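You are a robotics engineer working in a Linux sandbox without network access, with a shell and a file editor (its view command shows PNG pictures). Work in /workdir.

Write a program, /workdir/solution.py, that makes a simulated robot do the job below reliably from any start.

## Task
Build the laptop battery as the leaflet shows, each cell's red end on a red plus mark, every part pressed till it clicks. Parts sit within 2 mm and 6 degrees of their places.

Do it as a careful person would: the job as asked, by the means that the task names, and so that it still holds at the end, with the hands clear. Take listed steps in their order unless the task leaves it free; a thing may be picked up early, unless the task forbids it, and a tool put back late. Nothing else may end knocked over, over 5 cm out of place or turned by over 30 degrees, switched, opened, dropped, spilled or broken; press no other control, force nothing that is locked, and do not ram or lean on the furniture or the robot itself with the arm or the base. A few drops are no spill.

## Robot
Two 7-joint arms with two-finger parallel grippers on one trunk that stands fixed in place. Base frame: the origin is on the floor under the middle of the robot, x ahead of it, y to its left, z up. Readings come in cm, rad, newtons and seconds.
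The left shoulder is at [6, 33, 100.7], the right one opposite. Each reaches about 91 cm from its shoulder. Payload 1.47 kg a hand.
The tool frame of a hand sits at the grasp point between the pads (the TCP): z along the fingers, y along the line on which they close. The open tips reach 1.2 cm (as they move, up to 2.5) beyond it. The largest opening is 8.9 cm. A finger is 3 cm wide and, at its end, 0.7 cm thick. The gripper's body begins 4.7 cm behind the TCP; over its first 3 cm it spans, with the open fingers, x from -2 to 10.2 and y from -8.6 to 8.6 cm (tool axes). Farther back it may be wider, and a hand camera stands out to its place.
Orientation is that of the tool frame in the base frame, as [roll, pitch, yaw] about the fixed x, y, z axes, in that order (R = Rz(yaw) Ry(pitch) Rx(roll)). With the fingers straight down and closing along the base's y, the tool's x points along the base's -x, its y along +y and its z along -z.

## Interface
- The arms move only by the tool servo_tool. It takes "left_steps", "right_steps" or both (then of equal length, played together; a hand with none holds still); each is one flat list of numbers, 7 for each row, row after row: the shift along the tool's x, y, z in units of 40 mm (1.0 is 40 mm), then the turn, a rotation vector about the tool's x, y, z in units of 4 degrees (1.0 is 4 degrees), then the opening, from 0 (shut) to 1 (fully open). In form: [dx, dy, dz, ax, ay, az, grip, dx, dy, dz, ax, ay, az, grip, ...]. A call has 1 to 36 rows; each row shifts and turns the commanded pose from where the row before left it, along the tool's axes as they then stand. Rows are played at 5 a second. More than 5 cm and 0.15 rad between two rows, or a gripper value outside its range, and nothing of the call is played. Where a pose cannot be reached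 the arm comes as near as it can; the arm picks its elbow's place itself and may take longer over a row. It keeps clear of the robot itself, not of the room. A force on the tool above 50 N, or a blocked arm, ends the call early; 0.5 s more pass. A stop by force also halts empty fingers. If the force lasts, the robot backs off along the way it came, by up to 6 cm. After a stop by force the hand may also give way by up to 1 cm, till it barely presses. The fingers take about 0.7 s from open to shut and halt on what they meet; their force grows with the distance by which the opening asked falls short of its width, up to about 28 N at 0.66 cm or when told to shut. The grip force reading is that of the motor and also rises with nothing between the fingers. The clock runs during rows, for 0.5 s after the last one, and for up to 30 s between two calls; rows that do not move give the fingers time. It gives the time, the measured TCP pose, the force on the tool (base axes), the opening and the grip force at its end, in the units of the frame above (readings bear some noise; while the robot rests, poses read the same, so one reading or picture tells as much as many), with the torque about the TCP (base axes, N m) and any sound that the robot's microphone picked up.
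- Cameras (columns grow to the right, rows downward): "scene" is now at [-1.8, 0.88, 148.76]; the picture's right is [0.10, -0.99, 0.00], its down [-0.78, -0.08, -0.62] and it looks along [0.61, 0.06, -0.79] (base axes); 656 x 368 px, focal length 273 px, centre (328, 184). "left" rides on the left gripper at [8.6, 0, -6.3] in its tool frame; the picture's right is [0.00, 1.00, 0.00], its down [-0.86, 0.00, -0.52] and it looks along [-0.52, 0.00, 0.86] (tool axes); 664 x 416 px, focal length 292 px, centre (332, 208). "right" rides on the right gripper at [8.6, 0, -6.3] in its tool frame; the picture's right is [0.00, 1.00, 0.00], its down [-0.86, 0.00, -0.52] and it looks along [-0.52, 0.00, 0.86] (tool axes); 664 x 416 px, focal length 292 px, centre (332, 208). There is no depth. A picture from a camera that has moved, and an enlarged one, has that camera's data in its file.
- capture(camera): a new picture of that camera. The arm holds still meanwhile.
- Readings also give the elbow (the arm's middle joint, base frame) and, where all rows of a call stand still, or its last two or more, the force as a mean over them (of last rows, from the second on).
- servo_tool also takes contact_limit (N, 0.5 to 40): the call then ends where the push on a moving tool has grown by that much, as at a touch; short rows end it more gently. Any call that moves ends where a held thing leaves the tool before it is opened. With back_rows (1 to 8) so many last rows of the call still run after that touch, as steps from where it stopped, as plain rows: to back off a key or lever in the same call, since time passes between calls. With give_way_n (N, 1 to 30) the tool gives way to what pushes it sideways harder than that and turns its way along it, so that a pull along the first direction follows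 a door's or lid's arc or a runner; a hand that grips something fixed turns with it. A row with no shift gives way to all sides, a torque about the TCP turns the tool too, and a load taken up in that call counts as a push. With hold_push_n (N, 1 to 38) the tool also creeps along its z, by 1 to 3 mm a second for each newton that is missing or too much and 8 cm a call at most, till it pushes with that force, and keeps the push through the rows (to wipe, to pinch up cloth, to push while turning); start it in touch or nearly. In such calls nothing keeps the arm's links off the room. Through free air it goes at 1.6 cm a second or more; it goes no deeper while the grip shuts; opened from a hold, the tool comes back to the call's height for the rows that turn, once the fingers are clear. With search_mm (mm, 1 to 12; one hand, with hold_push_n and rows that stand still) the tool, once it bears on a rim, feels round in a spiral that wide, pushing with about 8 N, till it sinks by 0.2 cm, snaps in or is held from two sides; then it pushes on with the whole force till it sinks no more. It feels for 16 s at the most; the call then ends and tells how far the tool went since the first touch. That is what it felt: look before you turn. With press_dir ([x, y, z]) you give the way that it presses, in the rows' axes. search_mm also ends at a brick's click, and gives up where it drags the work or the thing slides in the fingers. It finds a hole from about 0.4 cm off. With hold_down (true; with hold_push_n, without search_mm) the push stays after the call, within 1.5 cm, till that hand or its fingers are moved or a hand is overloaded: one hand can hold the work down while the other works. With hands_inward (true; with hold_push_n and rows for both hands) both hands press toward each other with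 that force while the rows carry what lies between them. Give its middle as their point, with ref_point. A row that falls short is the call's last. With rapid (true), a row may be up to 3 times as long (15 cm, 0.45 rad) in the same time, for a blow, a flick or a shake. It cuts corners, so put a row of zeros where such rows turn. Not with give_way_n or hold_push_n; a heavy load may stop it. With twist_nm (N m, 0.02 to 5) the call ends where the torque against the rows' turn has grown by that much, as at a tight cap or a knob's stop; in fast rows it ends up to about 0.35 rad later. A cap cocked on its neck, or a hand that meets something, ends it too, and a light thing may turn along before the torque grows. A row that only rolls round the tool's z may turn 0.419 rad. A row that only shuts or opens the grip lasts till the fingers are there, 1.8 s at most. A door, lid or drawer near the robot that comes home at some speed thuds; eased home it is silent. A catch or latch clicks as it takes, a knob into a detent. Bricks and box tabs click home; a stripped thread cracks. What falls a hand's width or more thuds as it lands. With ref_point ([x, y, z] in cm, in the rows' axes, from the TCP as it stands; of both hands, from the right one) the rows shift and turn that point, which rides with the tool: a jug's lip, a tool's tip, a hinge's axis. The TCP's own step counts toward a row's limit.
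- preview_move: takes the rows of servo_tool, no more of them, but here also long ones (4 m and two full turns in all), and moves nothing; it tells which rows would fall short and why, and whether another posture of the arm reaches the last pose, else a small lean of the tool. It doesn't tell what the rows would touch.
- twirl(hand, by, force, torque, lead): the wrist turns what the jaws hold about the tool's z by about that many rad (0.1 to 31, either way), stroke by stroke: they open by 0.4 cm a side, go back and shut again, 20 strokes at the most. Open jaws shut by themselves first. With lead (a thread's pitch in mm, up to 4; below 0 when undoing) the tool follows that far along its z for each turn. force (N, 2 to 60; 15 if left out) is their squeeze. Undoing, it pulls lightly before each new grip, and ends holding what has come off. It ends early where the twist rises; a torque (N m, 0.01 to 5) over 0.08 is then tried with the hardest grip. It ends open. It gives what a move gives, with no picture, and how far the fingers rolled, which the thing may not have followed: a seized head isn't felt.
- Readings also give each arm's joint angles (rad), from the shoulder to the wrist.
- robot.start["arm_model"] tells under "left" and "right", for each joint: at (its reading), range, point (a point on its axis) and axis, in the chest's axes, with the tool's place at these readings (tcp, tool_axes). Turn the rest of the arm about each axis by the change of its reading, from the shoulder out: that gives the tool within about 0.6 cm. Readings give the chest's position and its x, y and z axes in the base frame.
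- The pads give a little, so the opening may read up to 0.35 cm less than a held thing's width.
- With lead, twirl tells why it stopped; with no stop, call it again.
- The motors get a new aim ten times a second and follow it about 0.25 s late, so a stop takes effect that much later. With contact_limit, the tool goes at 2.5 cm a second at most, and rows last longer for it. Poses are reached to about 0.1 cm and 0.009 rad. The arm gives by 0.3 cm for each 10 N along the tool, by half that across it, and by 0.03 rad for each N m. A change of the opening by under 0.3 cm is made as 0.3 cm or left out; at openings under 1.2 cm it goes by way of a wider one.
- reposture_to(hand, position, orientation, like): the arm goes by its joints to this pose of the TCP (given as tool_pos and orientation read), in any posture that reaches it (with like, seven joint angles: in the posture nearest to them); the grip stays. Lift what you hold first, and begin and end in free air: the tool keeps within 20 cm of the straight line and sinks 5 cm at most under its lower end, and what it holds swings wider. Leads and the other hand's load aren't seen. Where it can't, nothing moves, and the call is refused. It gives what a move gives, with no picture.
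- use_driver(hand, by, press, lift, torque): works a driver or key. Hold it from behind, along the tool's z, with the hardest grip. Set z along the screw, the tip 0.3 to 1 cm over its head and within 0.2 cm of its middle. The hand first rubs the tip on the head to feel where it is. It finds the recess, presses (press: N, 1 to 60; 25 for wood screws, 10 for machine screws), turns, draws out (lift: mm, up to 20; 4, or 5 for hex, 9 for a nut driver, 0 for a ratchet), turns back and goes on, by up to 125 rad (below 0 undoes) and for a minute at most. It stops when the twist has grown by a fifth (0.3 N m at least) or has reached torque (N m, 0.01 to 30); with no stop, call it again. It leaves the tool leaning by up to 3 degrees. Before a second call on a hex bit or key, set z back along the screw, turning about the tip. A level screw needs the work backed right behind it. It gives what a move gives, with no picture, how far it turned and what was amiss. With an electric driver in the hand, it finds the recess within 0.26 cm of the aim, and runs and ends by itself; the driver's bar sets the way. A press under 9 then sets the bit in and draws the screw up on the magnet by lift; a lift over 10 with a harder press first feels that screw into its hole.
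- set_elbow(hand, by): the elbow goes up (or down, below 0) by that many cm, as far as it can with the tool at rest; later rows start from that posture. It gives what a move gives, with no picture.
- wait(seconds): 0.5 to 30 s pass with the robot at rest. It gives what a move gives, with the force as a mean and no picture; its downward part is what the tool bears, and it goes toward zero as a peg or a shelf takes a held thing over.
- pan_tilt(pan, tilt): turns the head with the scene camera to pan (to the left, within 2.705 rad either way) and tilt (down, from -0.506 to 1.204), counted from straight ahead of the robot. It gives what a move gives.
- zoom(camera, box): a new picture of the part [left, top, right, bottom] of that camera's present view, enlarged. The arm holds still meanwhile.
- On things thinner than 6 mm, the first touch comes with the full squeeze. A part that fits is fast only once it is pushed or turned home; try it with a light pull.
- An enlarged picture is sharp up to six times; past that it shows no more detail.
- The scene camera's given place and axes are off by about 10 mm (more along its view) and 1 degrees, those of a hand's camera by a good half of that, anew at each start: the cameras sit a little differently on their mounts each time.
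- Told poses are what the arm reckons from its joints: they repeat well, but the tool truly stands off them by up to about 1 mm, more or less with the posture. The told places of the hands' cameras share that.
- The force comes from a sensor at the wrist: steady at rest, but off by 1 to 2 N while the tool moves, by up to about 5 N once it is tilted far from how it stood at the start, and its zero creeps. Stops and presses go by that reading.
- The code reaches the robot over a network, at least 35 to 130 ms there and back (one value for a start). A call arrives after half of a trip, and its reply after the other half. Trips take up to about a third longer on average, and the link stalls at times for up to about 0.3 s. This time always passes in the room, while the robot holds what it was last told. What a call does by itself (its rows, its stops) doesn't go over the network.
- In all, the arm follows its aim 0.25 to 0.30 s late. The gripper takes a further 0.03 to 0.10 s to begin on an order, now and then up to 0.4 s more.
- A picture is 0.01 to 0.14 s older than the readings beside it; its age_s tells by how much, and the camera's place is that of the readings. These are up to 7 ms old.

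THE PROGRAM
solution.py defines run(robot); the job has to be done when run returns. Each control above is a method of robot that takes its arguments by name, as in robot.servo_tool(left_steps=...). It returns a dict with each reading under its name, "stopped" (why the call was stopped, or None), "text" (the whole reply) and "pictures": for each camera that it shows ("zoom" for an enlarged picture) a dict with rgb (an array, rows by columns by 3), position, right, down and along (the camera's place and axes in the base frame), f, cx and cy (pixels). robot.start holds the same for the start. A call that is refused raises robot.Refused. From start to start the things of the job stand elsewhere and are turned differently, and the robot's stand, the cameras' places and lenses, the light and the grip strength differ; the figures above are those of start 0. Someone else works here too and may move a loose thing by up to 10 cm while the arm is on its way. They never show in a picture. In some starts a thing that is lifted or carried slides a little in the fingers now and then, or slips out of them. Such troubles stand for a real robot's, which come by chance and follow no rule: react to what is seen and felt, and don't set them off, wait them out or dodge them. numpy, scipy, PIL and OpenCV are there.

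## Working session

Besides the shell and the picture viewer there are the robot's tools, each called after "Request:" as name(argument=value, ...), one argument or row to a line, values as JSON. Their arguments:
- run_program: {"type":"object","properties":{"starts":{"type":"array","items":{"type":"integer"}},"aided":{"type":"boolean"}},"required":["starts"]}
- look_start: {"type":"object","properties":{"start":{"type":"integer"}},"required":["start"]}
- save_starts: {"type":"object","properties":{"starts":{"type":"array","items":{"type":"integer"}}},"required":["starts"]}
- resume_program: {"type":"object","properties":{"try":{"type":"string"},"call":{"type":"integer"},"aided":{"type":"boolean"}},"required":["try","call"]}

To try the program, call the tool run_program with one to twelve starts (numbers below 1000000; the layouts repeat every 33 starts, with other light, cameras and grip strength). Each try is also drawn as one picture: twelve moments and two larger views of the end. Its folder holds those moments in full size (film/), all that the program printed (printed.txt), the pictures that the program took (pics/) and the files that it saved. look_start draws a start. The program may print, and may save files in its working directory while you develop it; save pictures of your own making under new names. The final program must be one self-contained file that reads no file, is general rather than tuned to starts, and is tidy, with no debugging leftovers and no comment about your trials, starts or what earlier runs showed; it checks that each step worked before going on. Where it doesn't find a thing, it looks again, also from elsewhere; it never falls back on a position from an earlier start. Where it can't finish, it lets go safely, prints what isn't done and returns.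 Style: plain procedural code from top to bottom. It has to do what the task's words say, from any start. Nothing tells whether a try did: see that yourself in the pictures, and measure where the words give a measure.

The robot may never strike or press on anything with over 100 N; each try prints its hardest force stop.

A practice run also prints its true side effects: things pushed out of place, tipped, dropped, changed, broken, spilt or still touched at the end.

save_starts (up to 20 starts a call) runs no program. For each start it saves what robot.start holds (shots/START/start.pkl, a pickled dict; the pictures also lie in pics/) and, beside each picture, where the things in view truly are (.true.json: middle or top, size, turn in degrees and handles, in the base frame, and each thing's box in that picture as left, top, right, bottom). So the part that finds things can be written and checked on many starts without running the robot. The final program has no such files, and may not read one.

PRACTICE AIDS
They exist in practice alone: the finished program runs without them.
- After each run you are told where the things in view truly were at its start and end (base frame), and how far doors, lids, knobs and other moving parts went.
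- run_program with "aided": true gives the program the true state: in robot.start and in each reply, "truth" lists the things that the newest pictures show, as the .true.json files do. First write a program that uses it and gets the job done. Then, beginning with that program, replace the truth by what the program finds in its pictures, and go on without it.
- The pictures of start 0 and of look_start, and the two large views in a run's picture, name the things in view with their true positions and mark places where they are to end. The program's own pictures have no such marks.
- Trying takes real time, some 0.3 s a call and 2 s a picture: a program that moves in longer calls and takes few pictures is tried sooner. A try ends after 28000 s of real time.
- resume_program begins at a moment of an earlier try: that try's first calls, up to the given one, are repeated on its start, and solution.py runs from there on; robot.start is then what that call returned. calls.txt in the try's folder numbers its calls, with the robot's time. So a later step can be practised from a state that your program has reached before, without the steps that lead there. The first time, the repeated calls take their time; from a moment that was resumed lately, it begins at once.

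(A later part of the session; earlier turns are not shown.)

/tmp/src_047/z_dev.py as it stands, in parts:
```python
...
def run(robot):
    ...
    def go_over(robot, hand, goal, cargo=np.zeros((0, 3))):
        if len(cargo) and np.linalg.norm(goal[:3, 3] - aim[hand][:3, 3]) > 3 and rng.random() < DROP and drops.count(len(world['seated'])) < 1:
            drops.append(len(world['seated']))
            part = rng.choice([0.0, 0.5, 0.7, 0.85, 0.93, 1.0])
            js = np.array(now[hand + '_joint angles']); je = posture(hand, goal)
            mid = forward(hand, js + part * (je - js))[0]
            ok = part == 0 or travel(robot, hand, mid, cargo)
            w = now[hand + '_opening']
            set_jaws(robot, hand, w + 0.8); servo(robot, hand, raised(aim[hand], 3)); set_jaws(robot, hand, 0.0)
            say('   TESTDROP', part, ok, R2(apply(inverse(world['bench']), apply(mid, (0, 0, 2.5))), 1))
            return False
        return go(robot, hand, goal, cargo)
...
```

```bash
cd /workdir; cp -r src /tmp/src_047; for s in 78 79 80 81 83 99 100 101 102; do grep -B4 -A3 "SILENT" runs/045_start$s/say.txt | grep -v repost | cut -c1-135 | sed "s/^/$s /"; done
```

```text
81 [ 610]   feel True over seat [0.05, 0.01, 1.09] [0.8, -0.5, -0.5]
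81 [ 616]   EASE to 0.02  [[-1.0, -1.0, 9.0], [-1.0, -1.0, 8.0], [-1.0, -1.0, 9.0]]
81 [ 621]  insert in
81 [ 627]   feel True over seat [0.03, 0.07, 0.82] [0.6, -0.9, 0.8]
81 [ 646]   press SILENT [[-2.0, -3.0, 34.0], [-3.0, -3.0, 36.0], [-2.0, -2.0, 36.0]]
81 [ 662] examine right cell [53.8, -1.1, 76.6] v59 ERR [0.13, -0.09, 0.02] yaw 0 tilt 37/11 sh 0.66
81 [ 662]  plan right w1.8 gap0.6 lean11 roll0 tip[-0.9, -0.0, -0.32]
81 [ 677]    STOPPED stopped in row 5 (right hand): the held thing left the tool; the commanded pose is now the measured one
83 [1547]  held v157 [-0.07, -0.01, 0.02] [-0.0, 1.2, -0.0] sh 0.98/0.99 ERR [0.05, -0.03, -0.1] yaw -0 tilt 180/1 off [0.02, 0.01, 0.02]
83 [1553]   feel True over seat [0.08, 0.01, -0.05] [0.3, 0.8, 0.6]
83 [1555]  insert in
83 [1563]   feel True over seat [0.02, 0.03, -0.04] [0.3, 0.5, 0.7]
83 [1582]   press SILENT [[-4.0, -2.0, 33.0], [-4.0, -3.0, 35.0], [-5.0, -3.0, 37.0]]
83 [1597] examine right foot [56.5, -1.5, 77.8] v162 ERR [0.04, -0.02, -0.03] yaw 0 tilt 180/5 sh 0.81
83 [1597]  plan right w2.4 gap0.6 lean2 roll0 tip[-0.0, 0.96, 0.36]
83 [1626]  pick ok sh 0.76 shift [0.01, -0.02, 0.0] open 2.39 None
99 [1299]  held v122 [0.03, 0.09, 0.06] [0.0, 0.0, 0.1] sh 0.84/0.85 ERR [-0.06, -0.05, 0.06] yaw 0 tilt 177/0 off [0.09, -0.06, 0.11]
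99 [1305]   feel True over seat [0.11, -0.05, 0.18] [-0.3, 0.1, 1.1]
99 [1308]  insert in
99 [1315]   feel True over seat [0.08, -0.01, -0.06] [0.0, 0.2, 0.9]
99 [1335]   press SILENT [[-3.0, -1.0, 34.0], [-4.0, -2.0, 36.0], [-5.0, -2.0, 37.0]]
99 [1353] examine right foot [61.5, -6.6, 77.8] v127 ERR [0.0, -0.03, 0.04] yaw -0 tilt 180/0 sh 0.80
99 [1353]  plan right w2.4 gap0.6 lean7 roll0 tip[-0.0, 0.99, 0.11]
99 [1378]  pick ok sh 0.87 shift [-0.05, 0.01, 0.0] open 2.41 None
```

```bash
cd /workdir; sed -i 's/rng.choice(\[0.0, 0.5, 0.7, 0.85, 0.93, 1.0\])/rng.choice([0.1, 0.3, 0.45, 0.6, 0.7, 0.8, 0.9, 0.96])/' src/z_dev.py; ./mk.sh dev None 99 25 0.55 5
```

```text
1698 ../solution.py
```

Request:
run_program(
  starts=[103,104,105,106,107,108,109,110,111,112,113,114],
  aided=true,
)

```text
start 103: the program ran to its end; ended at 1392 s after 940 calls; force stops 0; side effects: none; picture: runs/048_start103/film.png
truly, at the start (base frame, cm): control board middle [42.0, 4.0, 75.9], turned -90.0 degrees; yellow contact block middle [58.3, -26.0, 75.6], turned 132.0 degrees; battery cell middle [63.4, 24.5, 75.7], turned -102.0 degrees; battery cell middle [34.8, -11.3, 75.7], turned 89.0 degrees; battery cell middle [55.9, 17.1, 75.7], turned 144.0 degrees; battery cell middle [53.3, -16.4, 75.7], turned -142.0 degrees; battery cell middle [40.2, 16.3, 75.7], turned -113.0 degrees; battery cell middle [63.9, -24.0, 75.7], turned 92.0 degrees; battery lid middle [61.7, 2.0, 75.9], turned -90.0 degrees; grey battery foot middle [49.2, 34.7, 75.3], turned 61.0 degrees; grey battery foot middle [65.0, -17.4, 75.3], turned -159.0 degrees; battery shell middle [51.5, 2.0, 75.6], turned -90.0 degrees; battery work board middle [49.5, 2.0, 74.7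], turned -90.0 degrees
truly, at the end (base frame, cm): yellow contact block middle [51.6, -8.4, 75.9], turned -91.0 degrees; battery lid middle [51.6, 2.1, 77.1], turned -90.0 degrees; grey battery foot middle [51.6, 10.7, 77.8], turned 90.0 degrees; grey battery foot middle [51.6, -6.5, 77.8], turned -90.0 degrees; battery work board middle [49.5, 2.0, 74.7], turned -90.0 degrees; battery shell middle [51.6, 2.1, 75.6], turned -90.0 degrees
The battery is built.

start 104: the program ran to its end; ended at 1983 s after 1313 calls; force stops 0; side effects: none; picture: runs/048_start104/film.png
truly, at the start (base frame, cm): control board middle [57.0, -1.0, 75.9], turned -90.0 degrees; yellow contact block middle [46.3, -18.7, 74.8], turned -96.0 degrees; battery cell middle [53.5, 18.6, 75.7], turned 109.0 degrees; battery cell middle [54.4, -29.2, 75.7], turned -161.0 degrees; battery cell middle [51.3, 3.5, 75.7], turned -38.0 degrees; battery cell middle [50.9, -12.0, 75.7], turned -82.0 degrees; battery cell middle [75.9, 28.9, 75.7], turned -101.0 degrees; battery cell middle [73.9, -20.9, 75.7], turned 138.0 degrees; battery lid middle [76.7, -3.0, 75.9], turned -90.0 degrees; grey battery foot middle [58.0, 28.9, 75.3], turned -164.0 degrees; grey battery foot middle [70.6, -32.7, 75.3], turned -131.0 degrees; battery work board middle [64.5, -3.0, 74.7], turned -90.0 degrees; battery shell middle [66.5, -3.0, 75.6], turned -90.0 degrees
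truly, at the end (base frame, cm): control board middle [66.5, -1.6, 75.9], turned -91.0 degrees; yellow contact block middle [66.4, -13.5, 76.3], turned -91.0 degrees; battery cell middle [64.5, 4.0, 76.7], turned -90.0 degrees; battery cell middle [68.5, -9.9, 76.3], turned -91.0 degrees; battery cell middle [68.7, 3.9, 76.1], turned -91.0 degrees; battery cell middle [68.6, -3.0, 76.2], turned -91.0 degrees; battery cell middle [76.0, 28.9, 75.7], turned -101.0 degrees; battery cell middle [64.4, -2.9, 76.7], turned -90.0 degrees; battery lid middle [76.7, -3.0, 75.9], turned -90.0 degrees; grey battery foot middle [58.0, 28.9, 75.3], turned -164.0 degrees; grey battery foot middle [70.6, -32.7, 75.3], turned -131.0 degrees
Not done: cell, cell, lid, foot, foot

start 105: the program ran to its end; ended at 1902 s after 1269 calls; force stops 0; side effects: bp cell on the floor; picture: runs/048_start105/film.png
truly, at the start (base frame, cm): control board middle [52.0, -1.0, 75.9], turned -90.0 degrees; yellow contact block middle [46.2, -8.4, 75.6], turned -107.0 degrees; battery cell middle [80.5, 20.3, 74.9], turned 97.0 degrees; battery cell middle [69.7, -26.8, 75.7], turned 6.0 degrees; battery cell middle [46.8, 0.7, 75.7], turned -92.0 degrees; battery cell middle [46.0, -14.5, 75.7], turned 44.0 degrees; battery cell middle [52.7, 29.5, 75.7], turned 135.0 degrees; battery cell middle [53.4, -27.4, 75.7], turned 95.0 degrees; battery lid middle [71.7, -3.0, 75.9], turned -90.0 degrees; grey battery foot middle [55.1, 9.3, 75.3], turned 175.0 degrees; grey battery foot middle [55.6, -8.8, 75.3], turned -70.0 degrees; battery work board middle [59.5, -3.0, 74.7], turned -90.0 degrees; battery shell middle [61.5, -3.0, 75.6], turned -90.0 degrees
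truly, at the end (base frame, cm): control board middle [61.5, -1.6, 75.5], turned -90.0 degrees; yellow contact block middle [61.5, -13.5, 75.9], turned -90.0 degrees; battery cell middle [26.2, 0.5, 0.9], turned -105.0 degrees; battery cell middle [59.4, 3.9, 76.0], turned -90.0 degrees; battery cell middle [63.6, -9.9, 76.1], turned -90.0 degrees; battery cell middle [63.6, 3.9, 76.1], turned -90.0 degrees; battery cell middle [59.4, -3.0, 76.0], turned -90.0 degrees; battery cell middle [63.6, -3.0, 76.1], turned -90.0 degrees; battery lid middle [71.7, -3.0, 75.9], turned -90.0 degrees; grey battery foot middle [55.1, 9.3, 75.3], turned 175.0 degrees; grey battery foot middle [55.6, -8.8, 75.3], turned -70.0 degrees
Not done: cell, lid, foot, foot

start 106: the program ran to its end; ended at 1858 s after 1240 calls; force stops 0; side effects: none; picture: runs/048_start106/film.png
truly, at the start (base frame, cm): control board middle [57.0, -1.0, 75.9], turned -90.0 degrees; yellow contact block middle [66.5, -18.7, 75.6], turned 17.0 degrees; battery cell middle [51.5, 11.7, 75.7], turned -126.0 degrees; battery cell middle [73.4, -19.5, 75.7], turned -175.0 degrees; battery cell middle [76.3, 27.9, 75.7], turned -80.0 degrees; battery cell middle [73.1, -30.0, 75.7], turned 43.0 degrees; battery cell middle [63.0, 15.0, 75.7], turned 41.0 degrees; battery cell middle [58.6, -30.5, 75.7], turned 103.0 degrees; battery lid middle [76.7, -3.0, 75.9], turned -90.0 degrees; grey battery foot middle [76.1, 12.1, 75.3], turned 131.0 degrees; grey battery foot middle [47.5, -15.1, 75.2], turned 118.0 degrees; battery work board middle [64.5, -3.0, 74.7], turned -90.0 degrees; battery shell middle [66.5, -3.0, 75.6], turned -90.0 degrees
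truly, at the end (base frame, cm): yellow contact block middle [66.6, -13.5, 75.9], turned -90.0 degrees; battery lid middle [66.6, -3.0, 77.1], turned -90.0 degrees; grey battery foot middle [66.6, -11.6, 77.8], turned 87.0 degrees; grey battery foot middle [66.6, 5.6, 77.8], turned -90.0 degrees
The battery is built.

start 107: the program ran to its end; ended at 1469 s after 941 calls; force stops 0; side effects: none; picture: runs/048_start107/film.png
truly, at the start (base frame, cm): control board middle [52.0, -1.0, 75.9], turned -90.0 degrees; yellow contact block middle [42.3, -11.6, 75.4], turned -156.0 degrees; battery cell middle [47.8, 2.2, 75.7], turned 94.0 degrees; battery cell middle [45.4, -21.0, 75.7], turned -176.0 degrees; battery cell middle [68.2, 22.6, 75.7], turned 40.0 degrees; battery cell middle [61.1, -30.4, 75.7], turned -174.0 degrees; battery cell middle [55.5, 25.6, 75.7], turned 31.0 degrees; battery cell middle [48.2, -25.3, 75.7], turned -1.0 degrees; battery lid middle [71.3, -9.7, 75.9], turned 81.0 degrees; grey battery foot middle [73.4, 5.7, 75.3], turned 160.0 degrees; grey battery foot middle [73.1, -30.2, 75.3], turned 105.0 degrees; battery work board middle [59.5, -3.0, 74.7], turned -90.0 degrees; battery shell middle [61.5, -3.0, 75.6], turned -90.0 degrees
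truly, at the end (base frame, cm): control board middle [61.5, -1.6, 75.5], turned -90.0 degrees; yellow contact block middle [61.5, -13.5, 75.9], turned -89.0 degrees; battery cell middle [63.6, -9.9, 76.1], turned -90.0 degrees; battery cell middle [63.6, 3.9, 76.0], turned -90.0 degrees; battery cell middle [59.4, -3.0, 76.1], turned -90.0 degrees; battery cell middle [59.4, 3.9, 76.1], turned -90.0 degrees; battery cell middle [61.4, 4.7, 76.4], turned -89.0 degrees; battery cell middle [63.6, -3.0, 76.1], turned -90.0 degrees; battery lid middle [71.3, -9.7, 75.9], turned 81.0 degrees; grey battery foot middle [73.4, 5.7, 75.3], turned 160.0 degrees
Not done: cell, lid, foot, foot

start 108: the program ran to its end; ended at 1524 s after 980 calls; force stops 0; side effects: none; picture: runs/048_start108/film.png
truly, at the start (base frame, cm): control board middle [42.0, 14.0, 75.9], turned -90.0 degrees; yellow contact block middle [47.5, -7.1, 75.6], turned -86.0 degrees; battery cell middle [40.5, 23.9, 75.7], turned -167.0 degrees; battery cell middle [58.3, -16.7, 75.7], turned 104.0 degrees; battery cell middle [62.3, 39.8, 75.7], turned -168.0 degrees; battery cell middle [63.0, -8.7, 75.7], turned -28.0 degrees; battery cell middle [38.1, 33.9, 75.7], turned 21.0 degrees; battery cell middle [42.8, -14.6, 75.7], turned -54.0 degrees; battery lid middle [62.0, 9.2, 75.9], turned 88.0 degrees; grey battery foot middle [43.0, 44.8, 75.3], turned 70.0 degrees; grey battery foot middle [37.1, 0.9, 75.3], turned -68.0 degrees; battery shell middle [51.5, 12.0, 75.6], turned -90.0 degrees; battery work board middle [49.5, 12.0, 74.7], turned -90.0 degrees; battery leaflet middle [82.4, 6.4, 87.3], turned -83.0 degrees
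truly, at the end (base frame, cm): yellow contact block middle [51.6, 1.5, 75.9], turned -90.0 degrees; battery lid middle [51.6, 12.0, 77.1], turned -90.0 degrees; grey battery foot middle [51.6, 20.6, 77.8], turned 90.0 degrees; grey battery foot middle [51.6, 3.4, 77.8], turned -90.0 degrees; battery work board middle [49.5, 12.0, 74.7], turned -90.0 degrees; battery shell middle [51.6, 12.0, 75.6], turned -90.0 degrees
The battery is built.

start 109: the program ran to its end; ended at 2045 s after 1422 calls; force stops 0; side effects: none; picture: runs/048_start109/film.png
truly, at the start (base frame, cm): control board middle [52.0, 9.0, 75.9], turned -90.0 degrees; yellow contact block middle [44.4, -4.3, 75.6], turned -89.0 degrees; battery cell middle [54.5, 28.4, 75.7], turned -34.0 degrees; battery cell middle [48.1, 5.9, 75.7], turned -76.0 degrees; battery cell middle [72.9, 23.3, 75.7], turned -127.0 degrees; battery cell middle [66.8, -22.4, 75.7], turned 48.0 degrees; battery cell middle [68.1, 37.2, 75.7], turned -166.0 degrees; battery cell middle [70.7, -14.7, 75.7], turned 38.0 degrees; battery lid middle [72.5, 2.5, 75.9], turned -99.0 degrees; grey battery foot middle [47.7, 28.4, 75.3], turned 174.0 degrees; grey battery foot middle [53.1, -20.2, 75.3], turned 175.0 degrees; battery work board middle [59.5, 7.0, 74.7], turned -90.0 degrees; battery shell middle [61.5, 7.0, 75.6], turned -90.0 degrees
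truly, at the end (base frame, cm): yellow contact block middle [61.6, -3.5, 75.9], turned -90.0 degrees; battery lid middle [61.6, 7.0, 77.2], turned -90.0 degrees; grey battery foot middle [61.6, 15.6, 77.9], turned 90.0 degrees; grey battery foot middle [61.6, -1.6, 77.9], turned 90.0 degrees; battery work board middle [59.5, 7.0, 74.7], turned -90.0 degrees; battery shell middle [61.6, 7.0, 75.6], turned -90.0 degrees
The battery is built.

start 110: the program ran to its end; ended at 1252 s after 844 calls; force stops 0; side effects: none; picture: runs/048_start110/film.png
truly, at the start (base frame, cm): control board middle [47.0, -6.0, 75.9], turned -90.0 degrees; yellow contact block middle [58.5, -36.0, 75.6], turned 11.0 degrees; battery cell middle [43.6, 13.5, 75.7], turned 5.0 degrees; battery cell middle [64.0, -34.1, 75.7], turned -88.0 degrees; battery cell middle [70.7, 10.1, 75.7], turned 117.0 degrees; battery cell middle [44.1, -31.9, 75.7], turned -9.0 degrees; battery cell middle [57.0, 25.2, 75.7], turned 12.0 degrees; battery cell middle [58.4, -26.5, 75.7], turned -105.0 degrees; battery lid middle [66.7, -8.0, 75.9], turned -90.0 degrees; grey battery foot middle [45.1, 20.2, 75.3], turned 53.0 degrees; grey battery foot middle [53.2, -35.6, 75.3], turned -70.0 degrees; battery shell middle [56.5, -8.0, 75.6], turned -90.0 degrees; battery work board middle [54.5, -8.0, 74.7], turned -90.0 degrees; battery leaflet middle [86.0, -8.3, 87.3], turned -94.0 degrees
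truly, at the end (base frame, cm): control board middle [56.5, -6.6, 75.5], turned -90.0 degrees; yellow contact block middle [56.5, -18.5, 75.9], turned -90.0 degrees; battery cell middle [54.4, -8.0, 76.1], turned -90.0 degrees; battery cell middle [58.6, -14.9, 76.1], turned -90.0 degrees; battery cell middle [56.5, -13.6, 76.4], turned -91.0 degrees; battery cell middle [58.6, -1.1, 76.0], turned -90.0 degrees; battery cell middle [54.4, -1.1, 76.0], turned -90.0 degrees; battery cell middle [58.6, -8.0, 76.0], turned -90.0 degrees; battery lid middle [66.7, -8.0, 75.9], turned -90.0 degrees; grey battery foot middle [45.1, 20.2, 75.3], turned 53.0 degrees; grey battery foot middle [53.2, -35.6, 75.3], turned -70.0 degrees; battery work board middle [54.5, -8.0, 74.7], turned -90.0 degrees; battery shell middle [56.5, -8.0, 75.6], turned -90.0 degrees
Not done: cell, lid, foot, foot

start 111: the program ran to its end; ended at 1751 s after 1157 calls; force stops 0; side effects: none; picture: runs/048_start111/film.png
truly, at the start (base frame, cm): control board middle [42.0, 4.0, 75.9], turned -90.0 degrees; yellow contact block middle [38.6, -12.1, 75.6], turned -4.0 degrees; battery cell middle [35.9, 22.3, 75.7], turned 17.0 degrees; battery cell middle [36.5, -20.9, 75.7], turned -95.0 degrees; battery cell middle [43.5, 31.0, 75.7], turned -109.0 degrees; battery cell middle [62.2, -23.3, 75.7], turned 112.0 degrees; battery cell middle [41.1, 14.3, 75.7], turned 155.0 degrees; battery cell middle [61.1, -14.5, 75.7], turned -110.0 degrees; battery lid middle [61.7, 2.0, 75.9], turned -90.0 degrees; grey battery foot middle [42.4, 24.6, 75.3], turned 175.0 degrees; grey battery foot middle [47.3, -27.8, 75.3], turned -113.0 degrees; battery work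 board middle [49.5, 2.0, 74.7], turned -90.0 degrees; battery shell middle [51.5, 2.0, 75.6], turned -90.0 degrees; purple cloth middle [72.5, 56.0, 75.4], its own corners [[60.8, 61.1, 75.2], [63.0, 50.1, 74.1], [77.6, 46.2, 74.1], [81.4, 67.1, 74.1]], 34% lying open
truly, at the end (base frame, cm): yellow contact block middle [51.6, -8.4, 75.9], turned -91.0 degrees; battery lid middle [51.6, 2.1, 77.1], turned -90.0 degrees; grey battery foot middle [51.6, 10.7, 77.8], turned 90.0 degrees; grey battery foot middle [51.6, -6.5, 77.8], turned -90.0 degrees; battery work board middle [49.5, 2.0, 74.7], turned -90.0 degrees; battery shell middle [51.6, 2.1, 75.6], turned -90.0 degrees
The battery is built.

start 112: the program ran to its end; ended at 1656 s after 1017 calls; force stops 0; side effects: none; picture: runs/048_start112/film.png
truly, at the start (base frame, cm): control board middle [57.0, 9.0, 75.9], turned -90.0 degrees; yellow contact block middle [47.6, -6.8, 75.5], turned 151.0 degrees; battery cell middle [49.3, 18.6, 75.7], turned 113.0 degrees; battery cell middle [60.5, -21.6, 75.7], turned -77.0 degrees; battery cell middle [68.6, 29.0, 75.7], turned -63.0 degrees; battery cell middle [79.4, -15.2, 75.7], turned 29.0 degrees; battery cell middle [57.6, 31.1, 75.7], turned -84.0 degrees; battery cell middle [75.1, -22.5, 75.7], turned 124.0 degrees; battery lid middle [76.7, 7.0, 75.9], turned -90.0 degrees; grey battery foot middle [71.5, 21.4, 75.3], turned 151.0 degrees; grey battery foot middle [50.4, -12.0, 75.3], turned 79.0 degrees; battery work board middle [64.5, 7.0, 74.7], turned -90.0 degrees; battery shell middle [66.5, 7.0, 75.6], turned -90.0 degrees
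truly, at the end (base frame, cm): yellow contact block middle [66.6, -3.5, 75.9], turned -91.0 degrees; battery lid middle [66.5, 7.0, 77.5], turned -90.0 degrees; grey battery foot middle [71.5, 21.4, 75.3], turned 151.0 degrees; grey battery foot middle [50.4, -12.0, 75.3], turned 79.0 degrees
Not done: lid, foot, foot

start 113: the program ran to its end; ended at 1590 s after 1081 calls; force stops 0; side effects: none; picture: runs/048_start113/film.png
truly, at the start (base frame, cm): control board middle [42.0, 9.0, 75.9], turned -90.0 degrees; yellow contact block middle [35.2, -13.9, 75.6], turned 106.0 degrees; battery cell middle [65.0, 32.3, 75.7], turned -147.0 degrees; battery cell middle [53.4, -22.1, 75.7], turned 41.0 degrees; battery cell middle [35.0, 16.5, 75.7], turned 9.0 degrees; battery cell middle [64.1, -16.0, 75.7], turned -151.0 degrees; battery cell middle [45.9, 39.8, 75.7], turned -105.0 degrees; battery cell middle [38.6, -18.1, 75.7], turned 13.0 degrees; battery lid middle [61.7, 7.0, 75.9], turned -90.0 degrees; grey battery foot middle [38.1, 26.5, 75.3], turned -166.0 degrees; grey battery foot middle [35.6, -6.4, 75.3], turned 150.0 degrees; battery shell middle [51.5, 7.0, 75.6], turned -90.0 degrees; battery work board middle [49.5, 7.0, 74.7], turned -90.0 degrees; purple cloth middle [72.5, 61.1, 75.4], its own corners [[60.7, 66.1, 75.2], [63.0, 55.2, 74.1], [77.6, 51.2, 74.1], [81.4, 72.1, 74.1]], 34% lying open; battery leaflet middle [83.0, 10.5, 87.3], turned -84.0 degrees
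truly, at the end (base frame, cm): yellow contact block middle [51.6, -3.5, 75.9], turned -90.0 degrees; battery lid middle [51.6, 7.0, 77.1], turned -90.0 degrees; grey battery foot middle [51.6, 15.6, 77.8], turned -90.0 degrees; grey battery foot middle [51.6, -1.6, 77.8], turned 90.0 degrees; battery work board middle [49.5, 7.0, 74.7], turned -90.0 degrees; battery shell middle [51.6, 7.0, 75.6], turned -90.0 degrees
The battery is built.

start 114: the program ran to its end; ended at 1688 s after 1047 calls; force stops 0; side effects: none; picture: runs/048_start114/film.png
truly, at the start (base frame, cm): control board middle [42.0, -6.0, 75.9], turned -90.0 degrees; yellow contact block middle [65.3, -32.0, 75.6], turned 26.0 degrees; battery cell middle [35.9, 8.5, 75.7], turned -99.0 degrees; battery cell middle [35.5, -9.8, 75.7], turned -66.0 degrees; battery cell middle [46.6, 21.2, 75.7], turned 109.0 degrees; battery cell middle [37.4, -23.4, 75.7], turned 139.0 degrees; battery cell middle [58.4, 14.0, 75.7], turned 85.0 degrees; battery cell middle [43.3, -37.2, 75.7], turned -116.0 degrees; battery lid middle [61.7, -8.0, 75.9], turned -90.0 degrees; grey battery foot middle [56.7, 23.4, 75.3], turned 51.0 degrees; grey battery foot middle [62.3, -22.4, 75.3], turned -95.0 degrees; battery shell middle [51.5, -8.0, 75.6], turned -90.0 degrees; battery work board middle [49.5, -8.0, 74.7], turned -90.0 degrees; battery leaflet middle [77.7, -1.8, 87.3], turned -90.0 degrees
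truly, at the end (base frame, cm): yellow contact block middle [51.6, -18.5, 75.9], turned -89.0 degrees; battery lid middle [51.6, -8.0, 77.1], turned -90.0 degrees; grey battery foot middle [51.6, 0.6, 77.8], turned 90.0 degrees; grey battery foot middle [51.6, -16.6, 77.8], turned -90.0 degrees; battery work board middle [49.5, -8.0, 74.7], turned -90.0 degrees; battery shell middle [51.6, -8.0, 75.6], turned -90.0 degrees; purple cloth middle [72.5, 46.1, 75.4], its own corners [[60.7, 51.1, 75.2], [63.0, 40.2, 74.1], [77.6, 36.2, 74.1], [81.4, 57.1, 74.1]], 34% lying open
The battery is built.
```

```bash
cd /workdir; F='repost|plan [lr]|pick ok'; echo == 112; sed -n '/step 8/,$p' runs/048_start112/say.txt | grep -Ev "$F" | cut -c1-140 | head -24; echo == 104; grep -n "step" runs/048_start104/say.txt | tr '\n' ' '; echo; sed -n '/step 5/,$p' runs/048_start104/say.txt | grep -Ev "$F" | cut -c1-140 | head -42
```

```text
== 112
[1052] == step 8 lid call 701
[1069] examine left lid [76.5, 6.9, 75.3] v107 ERR [-0.17, -0.08, -0.14] yaw 0 tilt 0/1 sh 0.85
[1086]    STOPPED stopped in row 8 (left hand): the held thing left the tool; the commanded pose is now the measured one
[1087]    STOPPED stopped in row 1 (left hand): the held thing left the tool; the commanded pose is now the measured one
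[1087]  insert AMISS
[1110] SURVEY False li fo fo 
[1127] examine left lid [76.9, 7.8, 75.3] v115 ERR [-0.15, -0.08, -0.13] yaw 0 tilt 0/1 sh 0.85
[1149]    TESTDROP 0.45 True [-1.7, 6.9, 6.3]
[1149]  insert AMISS
[1176] SURVEY False li fo fo 
[1193] examine left lid [73.4, 7.0, 75.8] v123 ERR [-0.13, -0.09, -0.1] yaw 0 tilt 6/6 sh 0.72
[1215]  held v124 [-0.12, -0.01, -0.13] [-0.2, 0.1, 0.1] sh 0.99/0.99 ERR [-0.09, -0.15, -0.13] yaw 0 tilt 0/0 off [-0.01, -0.06, 0.0]
[1221]   feel True over seat [0.03, 0.03, 0.24] [-1.5, 0.4, 1.1]
[1223]  insert in
[1230]   feel True over seat [0.02, -0.01, 0.42] [-0.3, 0.4, 0.0]
[1246] examine left lid [66.3, 6.9, 77.0] v128 ERR [-0.16, -0.14, -0.07] yaw -0 tilt 2/2 sh 0.81
[1260]   feel True over seat [0.03, 0.01, 0.41] [-0.3, 0.3, 0.1]
[1273] examine left lid [66.3, 7.0, 77.0] v131 ERR [-0.15, -0.13, -0.09] yaw -0 tilt 2/2 sh 0.79
[1287]   feel True over seat [0.05, -0.01, 0.4] [-0.4, 0.3, 0.1]
[1300] examine left lid [66.3, 7.0, 77.0] v134 ERR [-0.15, -0.14, -0.1] yaw -0 tilt 2/2 sh 0.80
[1314]   feel True over seat [0.02, 0.0, 0.43] [-0.2, 0.3, 0.1]
[1328] examine left lid [66.3, 7.0, 76.9] v137 ERR [-0.14, -0.13, -0.12] yaw -0 tilt 2/2 sh 0.79
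[1341]   feel True over seat [0.01, 0.01, 0.43] [-0.1, 0.3, 0.3]
[1355] examine left lid [66.3, 6.9, 77.0] v140 ERR [-0.14, -0.14, -0.08] yaw -0 tilt 2/2 sh 0.81
== 104
3:[ 103] == step 0 board call 75 13:[ 180] == step 1 block call 129 31:[ 330] == step 2 cell call 236 47:[ 460] == step 3 cell call 327 63:[ 584] == step 4 cell call 414 73:[ 649] == step 5 cell call 461 98:[ 841] == step 6 cell call 598 
[ 649] == step 5 cell call 461
[ 664] examine left cell [62.5, 12.1, 75.7] v65 ERR [0.07, 0.07, -0.0] yaw -0 tilt 10/0 sh 0.87
[ 695]   feel True over seat [0.06, 0.02, 0.74] [0.0, 0.2, 0.6]
[ 698]  insert SET DOWN
[ 708] examine right cell [52.2, -2.9, 75.7] v69 ERR [-0.16, 0.03, 0.04] yaw -0 tilt 9/0 sh 0.80
[ 742]    TESTDROP 0.96 True [-6.7, -2.4, 4.0]
[ 742]  insert AMISS
[ 765] SURVEY False ce fo li ce ce fo 
[ 775] examine left cell [64.3, 4.0, 76.8] v77 ERR [0.08, 0.07, 0.07] yaw -0 tilt 3/3 sh 0.72
[ 792]  held v78 [0.01, 0.07, -0.05] [0.0, -0.4, -0.0] sh 0.66/0.68 ERR [0.12, -0.0, -0.05] yaw 0 tilt 1/0 off [0.03, 0.04, -0.03]
[ 796]   feel True over seat [0.0, -0.01, 1.6] [0.2, -0.1, -0.4]
[ 805]   EASE to 0.23  [[-2.0, 1.0, 8.0], [-2.0, 0.0, 9.0], [-3.0, 0.0, 10.0]]
[ 809]   feel True over seat [0.02, 0.03, 1.13] [0.7, -1.2, 0.6]
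[ 814]   EASE to -0.06  [[-1.0, -1.0, 6.0], [-1.0, -1.0, 5.0], [-2.0, -1.0, 3.0]]
[ 817]  insert in
[ 824]   feel True over seat [0.04, 0.08, 0.56] [-0.1, 0.0, 1.3]
[ 829]   press clicked [[-0.0, 1.0, 5.0], [-0.0, 1.0, 6.0], [-0.0, 0.0, 6.0]]
[ 841]  check v80 True [-0.04, 0.02, 0.45] [0.0, 0.7, -0.0] sh 0.69 ERR [0.07, 0.04, 0.05] yaw -0 tilt 6/1
[ 841] == step 6 cell call 598
[ 856] examine right cell [73.9, -20.7, 75.6] v84 ERR [-0.1, 0.14, -0.08] yaw 0 tilt 9/0 sh 0.84
[ 898]    TESTDROP 0.9 True [1.6, -0.9, 4.0]
[ 898]  insert AMISS
[ 919] SURVEY False fo li ce ce fo 
[ 934] examine right cell [65.2, -4.1, 77.3] v92 ERR [-0.1, 0.02, 0.08] yaw 0 tilt 13/12 sh 0.74
[ 953]  held v93 [0.06, -0.03, -0.06] [-0.0, 0.1, -0.2] sh 0.57/0.59 ERR [-0.07, -0.02, 0.02] yaw -0 tilt 5/0 off [-0.04, 0.0, -0.04]
[ 958]   feel True over seat [0.09, -0.02, 1.18] [0.3, 0.8, -0.3]
[ 964]   EASE to -0.05  [[-1.0, -1.0, 7.0], [-3.0, -1.0, 7.0], [-2.0, -0.0, 7.0]]
[ 967]  insert in
[ 974]   feel True over seat [0.02, 0.01, 0.55] [-0.2, 0.7, 0.4]
[ 978]   press clicked [[-1.0, -1.0, 5.0], [-0.0, -1.0, 6.0], [-0.0, 0.0, 6.0]]
[1022]  check v101 False [-0.01, 0.02, 0.64] [-0.0, 2.2, -0.1] sh 0.62 ERR [0.08, 0.02, -0.06] yaw -0 tilt 9/2
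[1038] examine right cell [64.3, -2.9, 76.8] v105 ERR [-0.07, -0.02, 0.06] yaw -0 tilt 9/2 sh 0.59
[1085]  check v112 False [-0.03, 0.03, 0.67] [-0.0, 2.5, -0.2] sh 0.63 ERR [0.09, 0.03, -0.03] yaw -0 tilt 9/3
[1100] examine right cell [64.4, -2.9, 76.8] v116 ERR [-0.05, -0.04, 0.06] yaw -0 tilt 9/2 sh 0.59
[1148]  check v123 False [-0.02, 0.02, 0.63] [-0.0, 2.4, -0.2] sh 0.61 ERR [0.08, 0.02, -0.07] yaw -0 tilt 9/2
[1162] examine right cell [64.3, -2.9, 76.8] v127 ERR [-0.06, -0.02, 0.08] yaw -0 tilt 9/2 sh 0.60
[1209]  check v134 False [-0.02, 0.03, 0.68] [-0.0, 2.5, -0.2] sh 0.64 ERR [0.08, 0.02, -0.02] yaw -0 tilt 9/3
[1223] examine right cell [64.3, -2.9, 76.8] v138 ERR [-0.05, -0.02, 0.06] yaw -0 tilt 9/2 sh 0.58
[1268]  check v145 False [-0.02, 0.02, 0.61] [0.0, 2.1, -0.1] sh 0.62 ERR [0.08, 0.02, -0.09] yaw -0 tilt 9/2
[1282] examine right cell [64.3, -2.9, 76.7] v149 ERR [-0.08, 0.0, 0.01] yaw -0 tilt 9/2 sh 0.60
[1327]  check v156 False [0.0, 0.05, 0.68] [0.0, 2.4, -0.5] sh 0.64 ERR [0.11, 0.0, -0.02] yaw -1 tilt 9/2
[1342] examine right cell [64.3, -2.9, 76.8] v160 ERR [-0.06, -0.01, 0.06] yaw -0 tilt 9/2 sh 0.60
```

```bash
cd /workdir; F='repost|pick ok'; echo == 107; sed -n '/step 7/,$p' runs/048_start107/say.txt | grep -Ev "$F" | cut -c1-130 | head -14; echo == 110;  sed -n '/step 7/,$p' runs/048_start110/say.txt | grep -Ev "$F" | cut -c1-130 | head -14; echo == 105; grep -n "step\|TESTDROP\|left the tool\|HEARD" runs/048_start105/say.txt | cut -c1-110
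```

```text
== 107
[1130] == step 7 cell call 738
[1144] examine left cell [61.5, 4.7, 76.0] v116 ERR [0.12, -0.03, -0.4] yaw 1 tilt 78/6 sh 0.53
[1144]  plan NO PLAN
[1159] examine left cell [61.5, 4.7, 76.1] v119 ERR [0.12, -0.03, -0.35] yaw 1 tilt 78/6 sh 0.53
[1159]  plan NO PLAN
[1174] examine left cell [61.7, 4.8, 76.3] v122 ERR [0.28, 0.1, -0.06] yaw -1 tilt 78/0 sh 0.54
[1174]  plan left w6.5 gap0.6 lean21 roll-0 tip[0.0, 0.68, 0.57]
[1184]  pick FAILED sh 0.41 shift [0.02, -0.02, 0.0] open 7.69 None
[1199] examine left cell [61.7, 4.8, 76.4] v126 ERR [0.27, 0.09, -0.01] yaw -1 tilt 78/0 sh 0.53
[1199]  plan left w6.5 gap0.6 lean21 roll-0 tip[0.0, 0.68, 0.57]
[1209]  pick FAILED sh 0.42 shift [-0.06, 0.02, 0.0] open 7.69 None
[1222] examine left cell [61.5, 4.7, 76.1] v130 ERR [0.12, -0.01, -0.34] yaw 1 tilt 78/5 sh 0.52
[1222]  plan NO PLAN
[1235] examine left cell [61.7, 4.8, 76.2] v133 ERR [0.26, 0.1, -0.16] yaw -1 tilt 78/2 sh 0.53
== 110
[ 905] == step 7 cell call 643
[ 919] examine left cell [70.6, 10.2, 75.7] v94 ERR [-0.09, 0.08, -0.0] yaw 0 tilt 9/0 sh 0.86
[ 919]  plan left w1.8 gap0.6 lean0 roll0 tip[-0.0, -0.0, -0.32]
[ 961]    TESTDROP 0.96 True [5.9, -1.3, 3.9]
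[ 961]  insert AMISS
[ 984] SURVEY False fo li ce fo 
[ 999] examine right cell [56.5, -13.8, 76.5] v102 ERR [-0.04, -0.16, 0.05] yaw -0 tilt 63/7 sh 0.61
[ 999]  plan NO PLAN
[1014] examine right cell [56.5, -13.8, 76.5] v105 ERR [-0.05, -0.15, 0.09] yaw -1 tilt 63/8 sh 0.62
[1014]  plan NO PLAN
[1030] examine right cell [56.4, -13.7, 76.4] v108 ERR [-0.05, -0.14, 0.02] yaw -0 tilt 63/7 sh 0.62
[1030]  plan NO PLAN
[1049] examine right cell [56.5, -13.8, 76.4] v111 ERR [-0.04, -0.15, 0.04] yaw -0 tilt 63/7 sh 0.62
[1049]  plan NO PLAN
== 105
3:[ 111] == step 0 board call 75
7:[ 156]    TESTDROP 0.45 True [-0.7, -5.1, 3.7]
27:[ 338] == step 1 block call 213
31:[ 380]    TESTDROP 0.96 True [10.2, -0.6, 4.5]
58:[ 640] == step 2 cell call 395
62:[ 677]    TESTDROP 0.6 True [0.0, -2.4, 5.1]
74:[ 772] == step 3 cell call 484
78:[ 819]    TESTDROP 0.3 True [-24.0, -2.2, 4.6]
91:[ 926] == step 4 cell call 578
101:[ 993] == step 5 cell call 624
106:[1039]    TESTDROP 0.8 True [-10.3, -1.6, 3.9]
119:[1137] == step 6 cell call 719
129:[1228]    HEARD thud
130:[1229]    HEARD thud
131:[1229]    TESTDROP 0.3 True [-0.5, -10.2, 4.0]
143:[1314] == step 7 cell call 836
```

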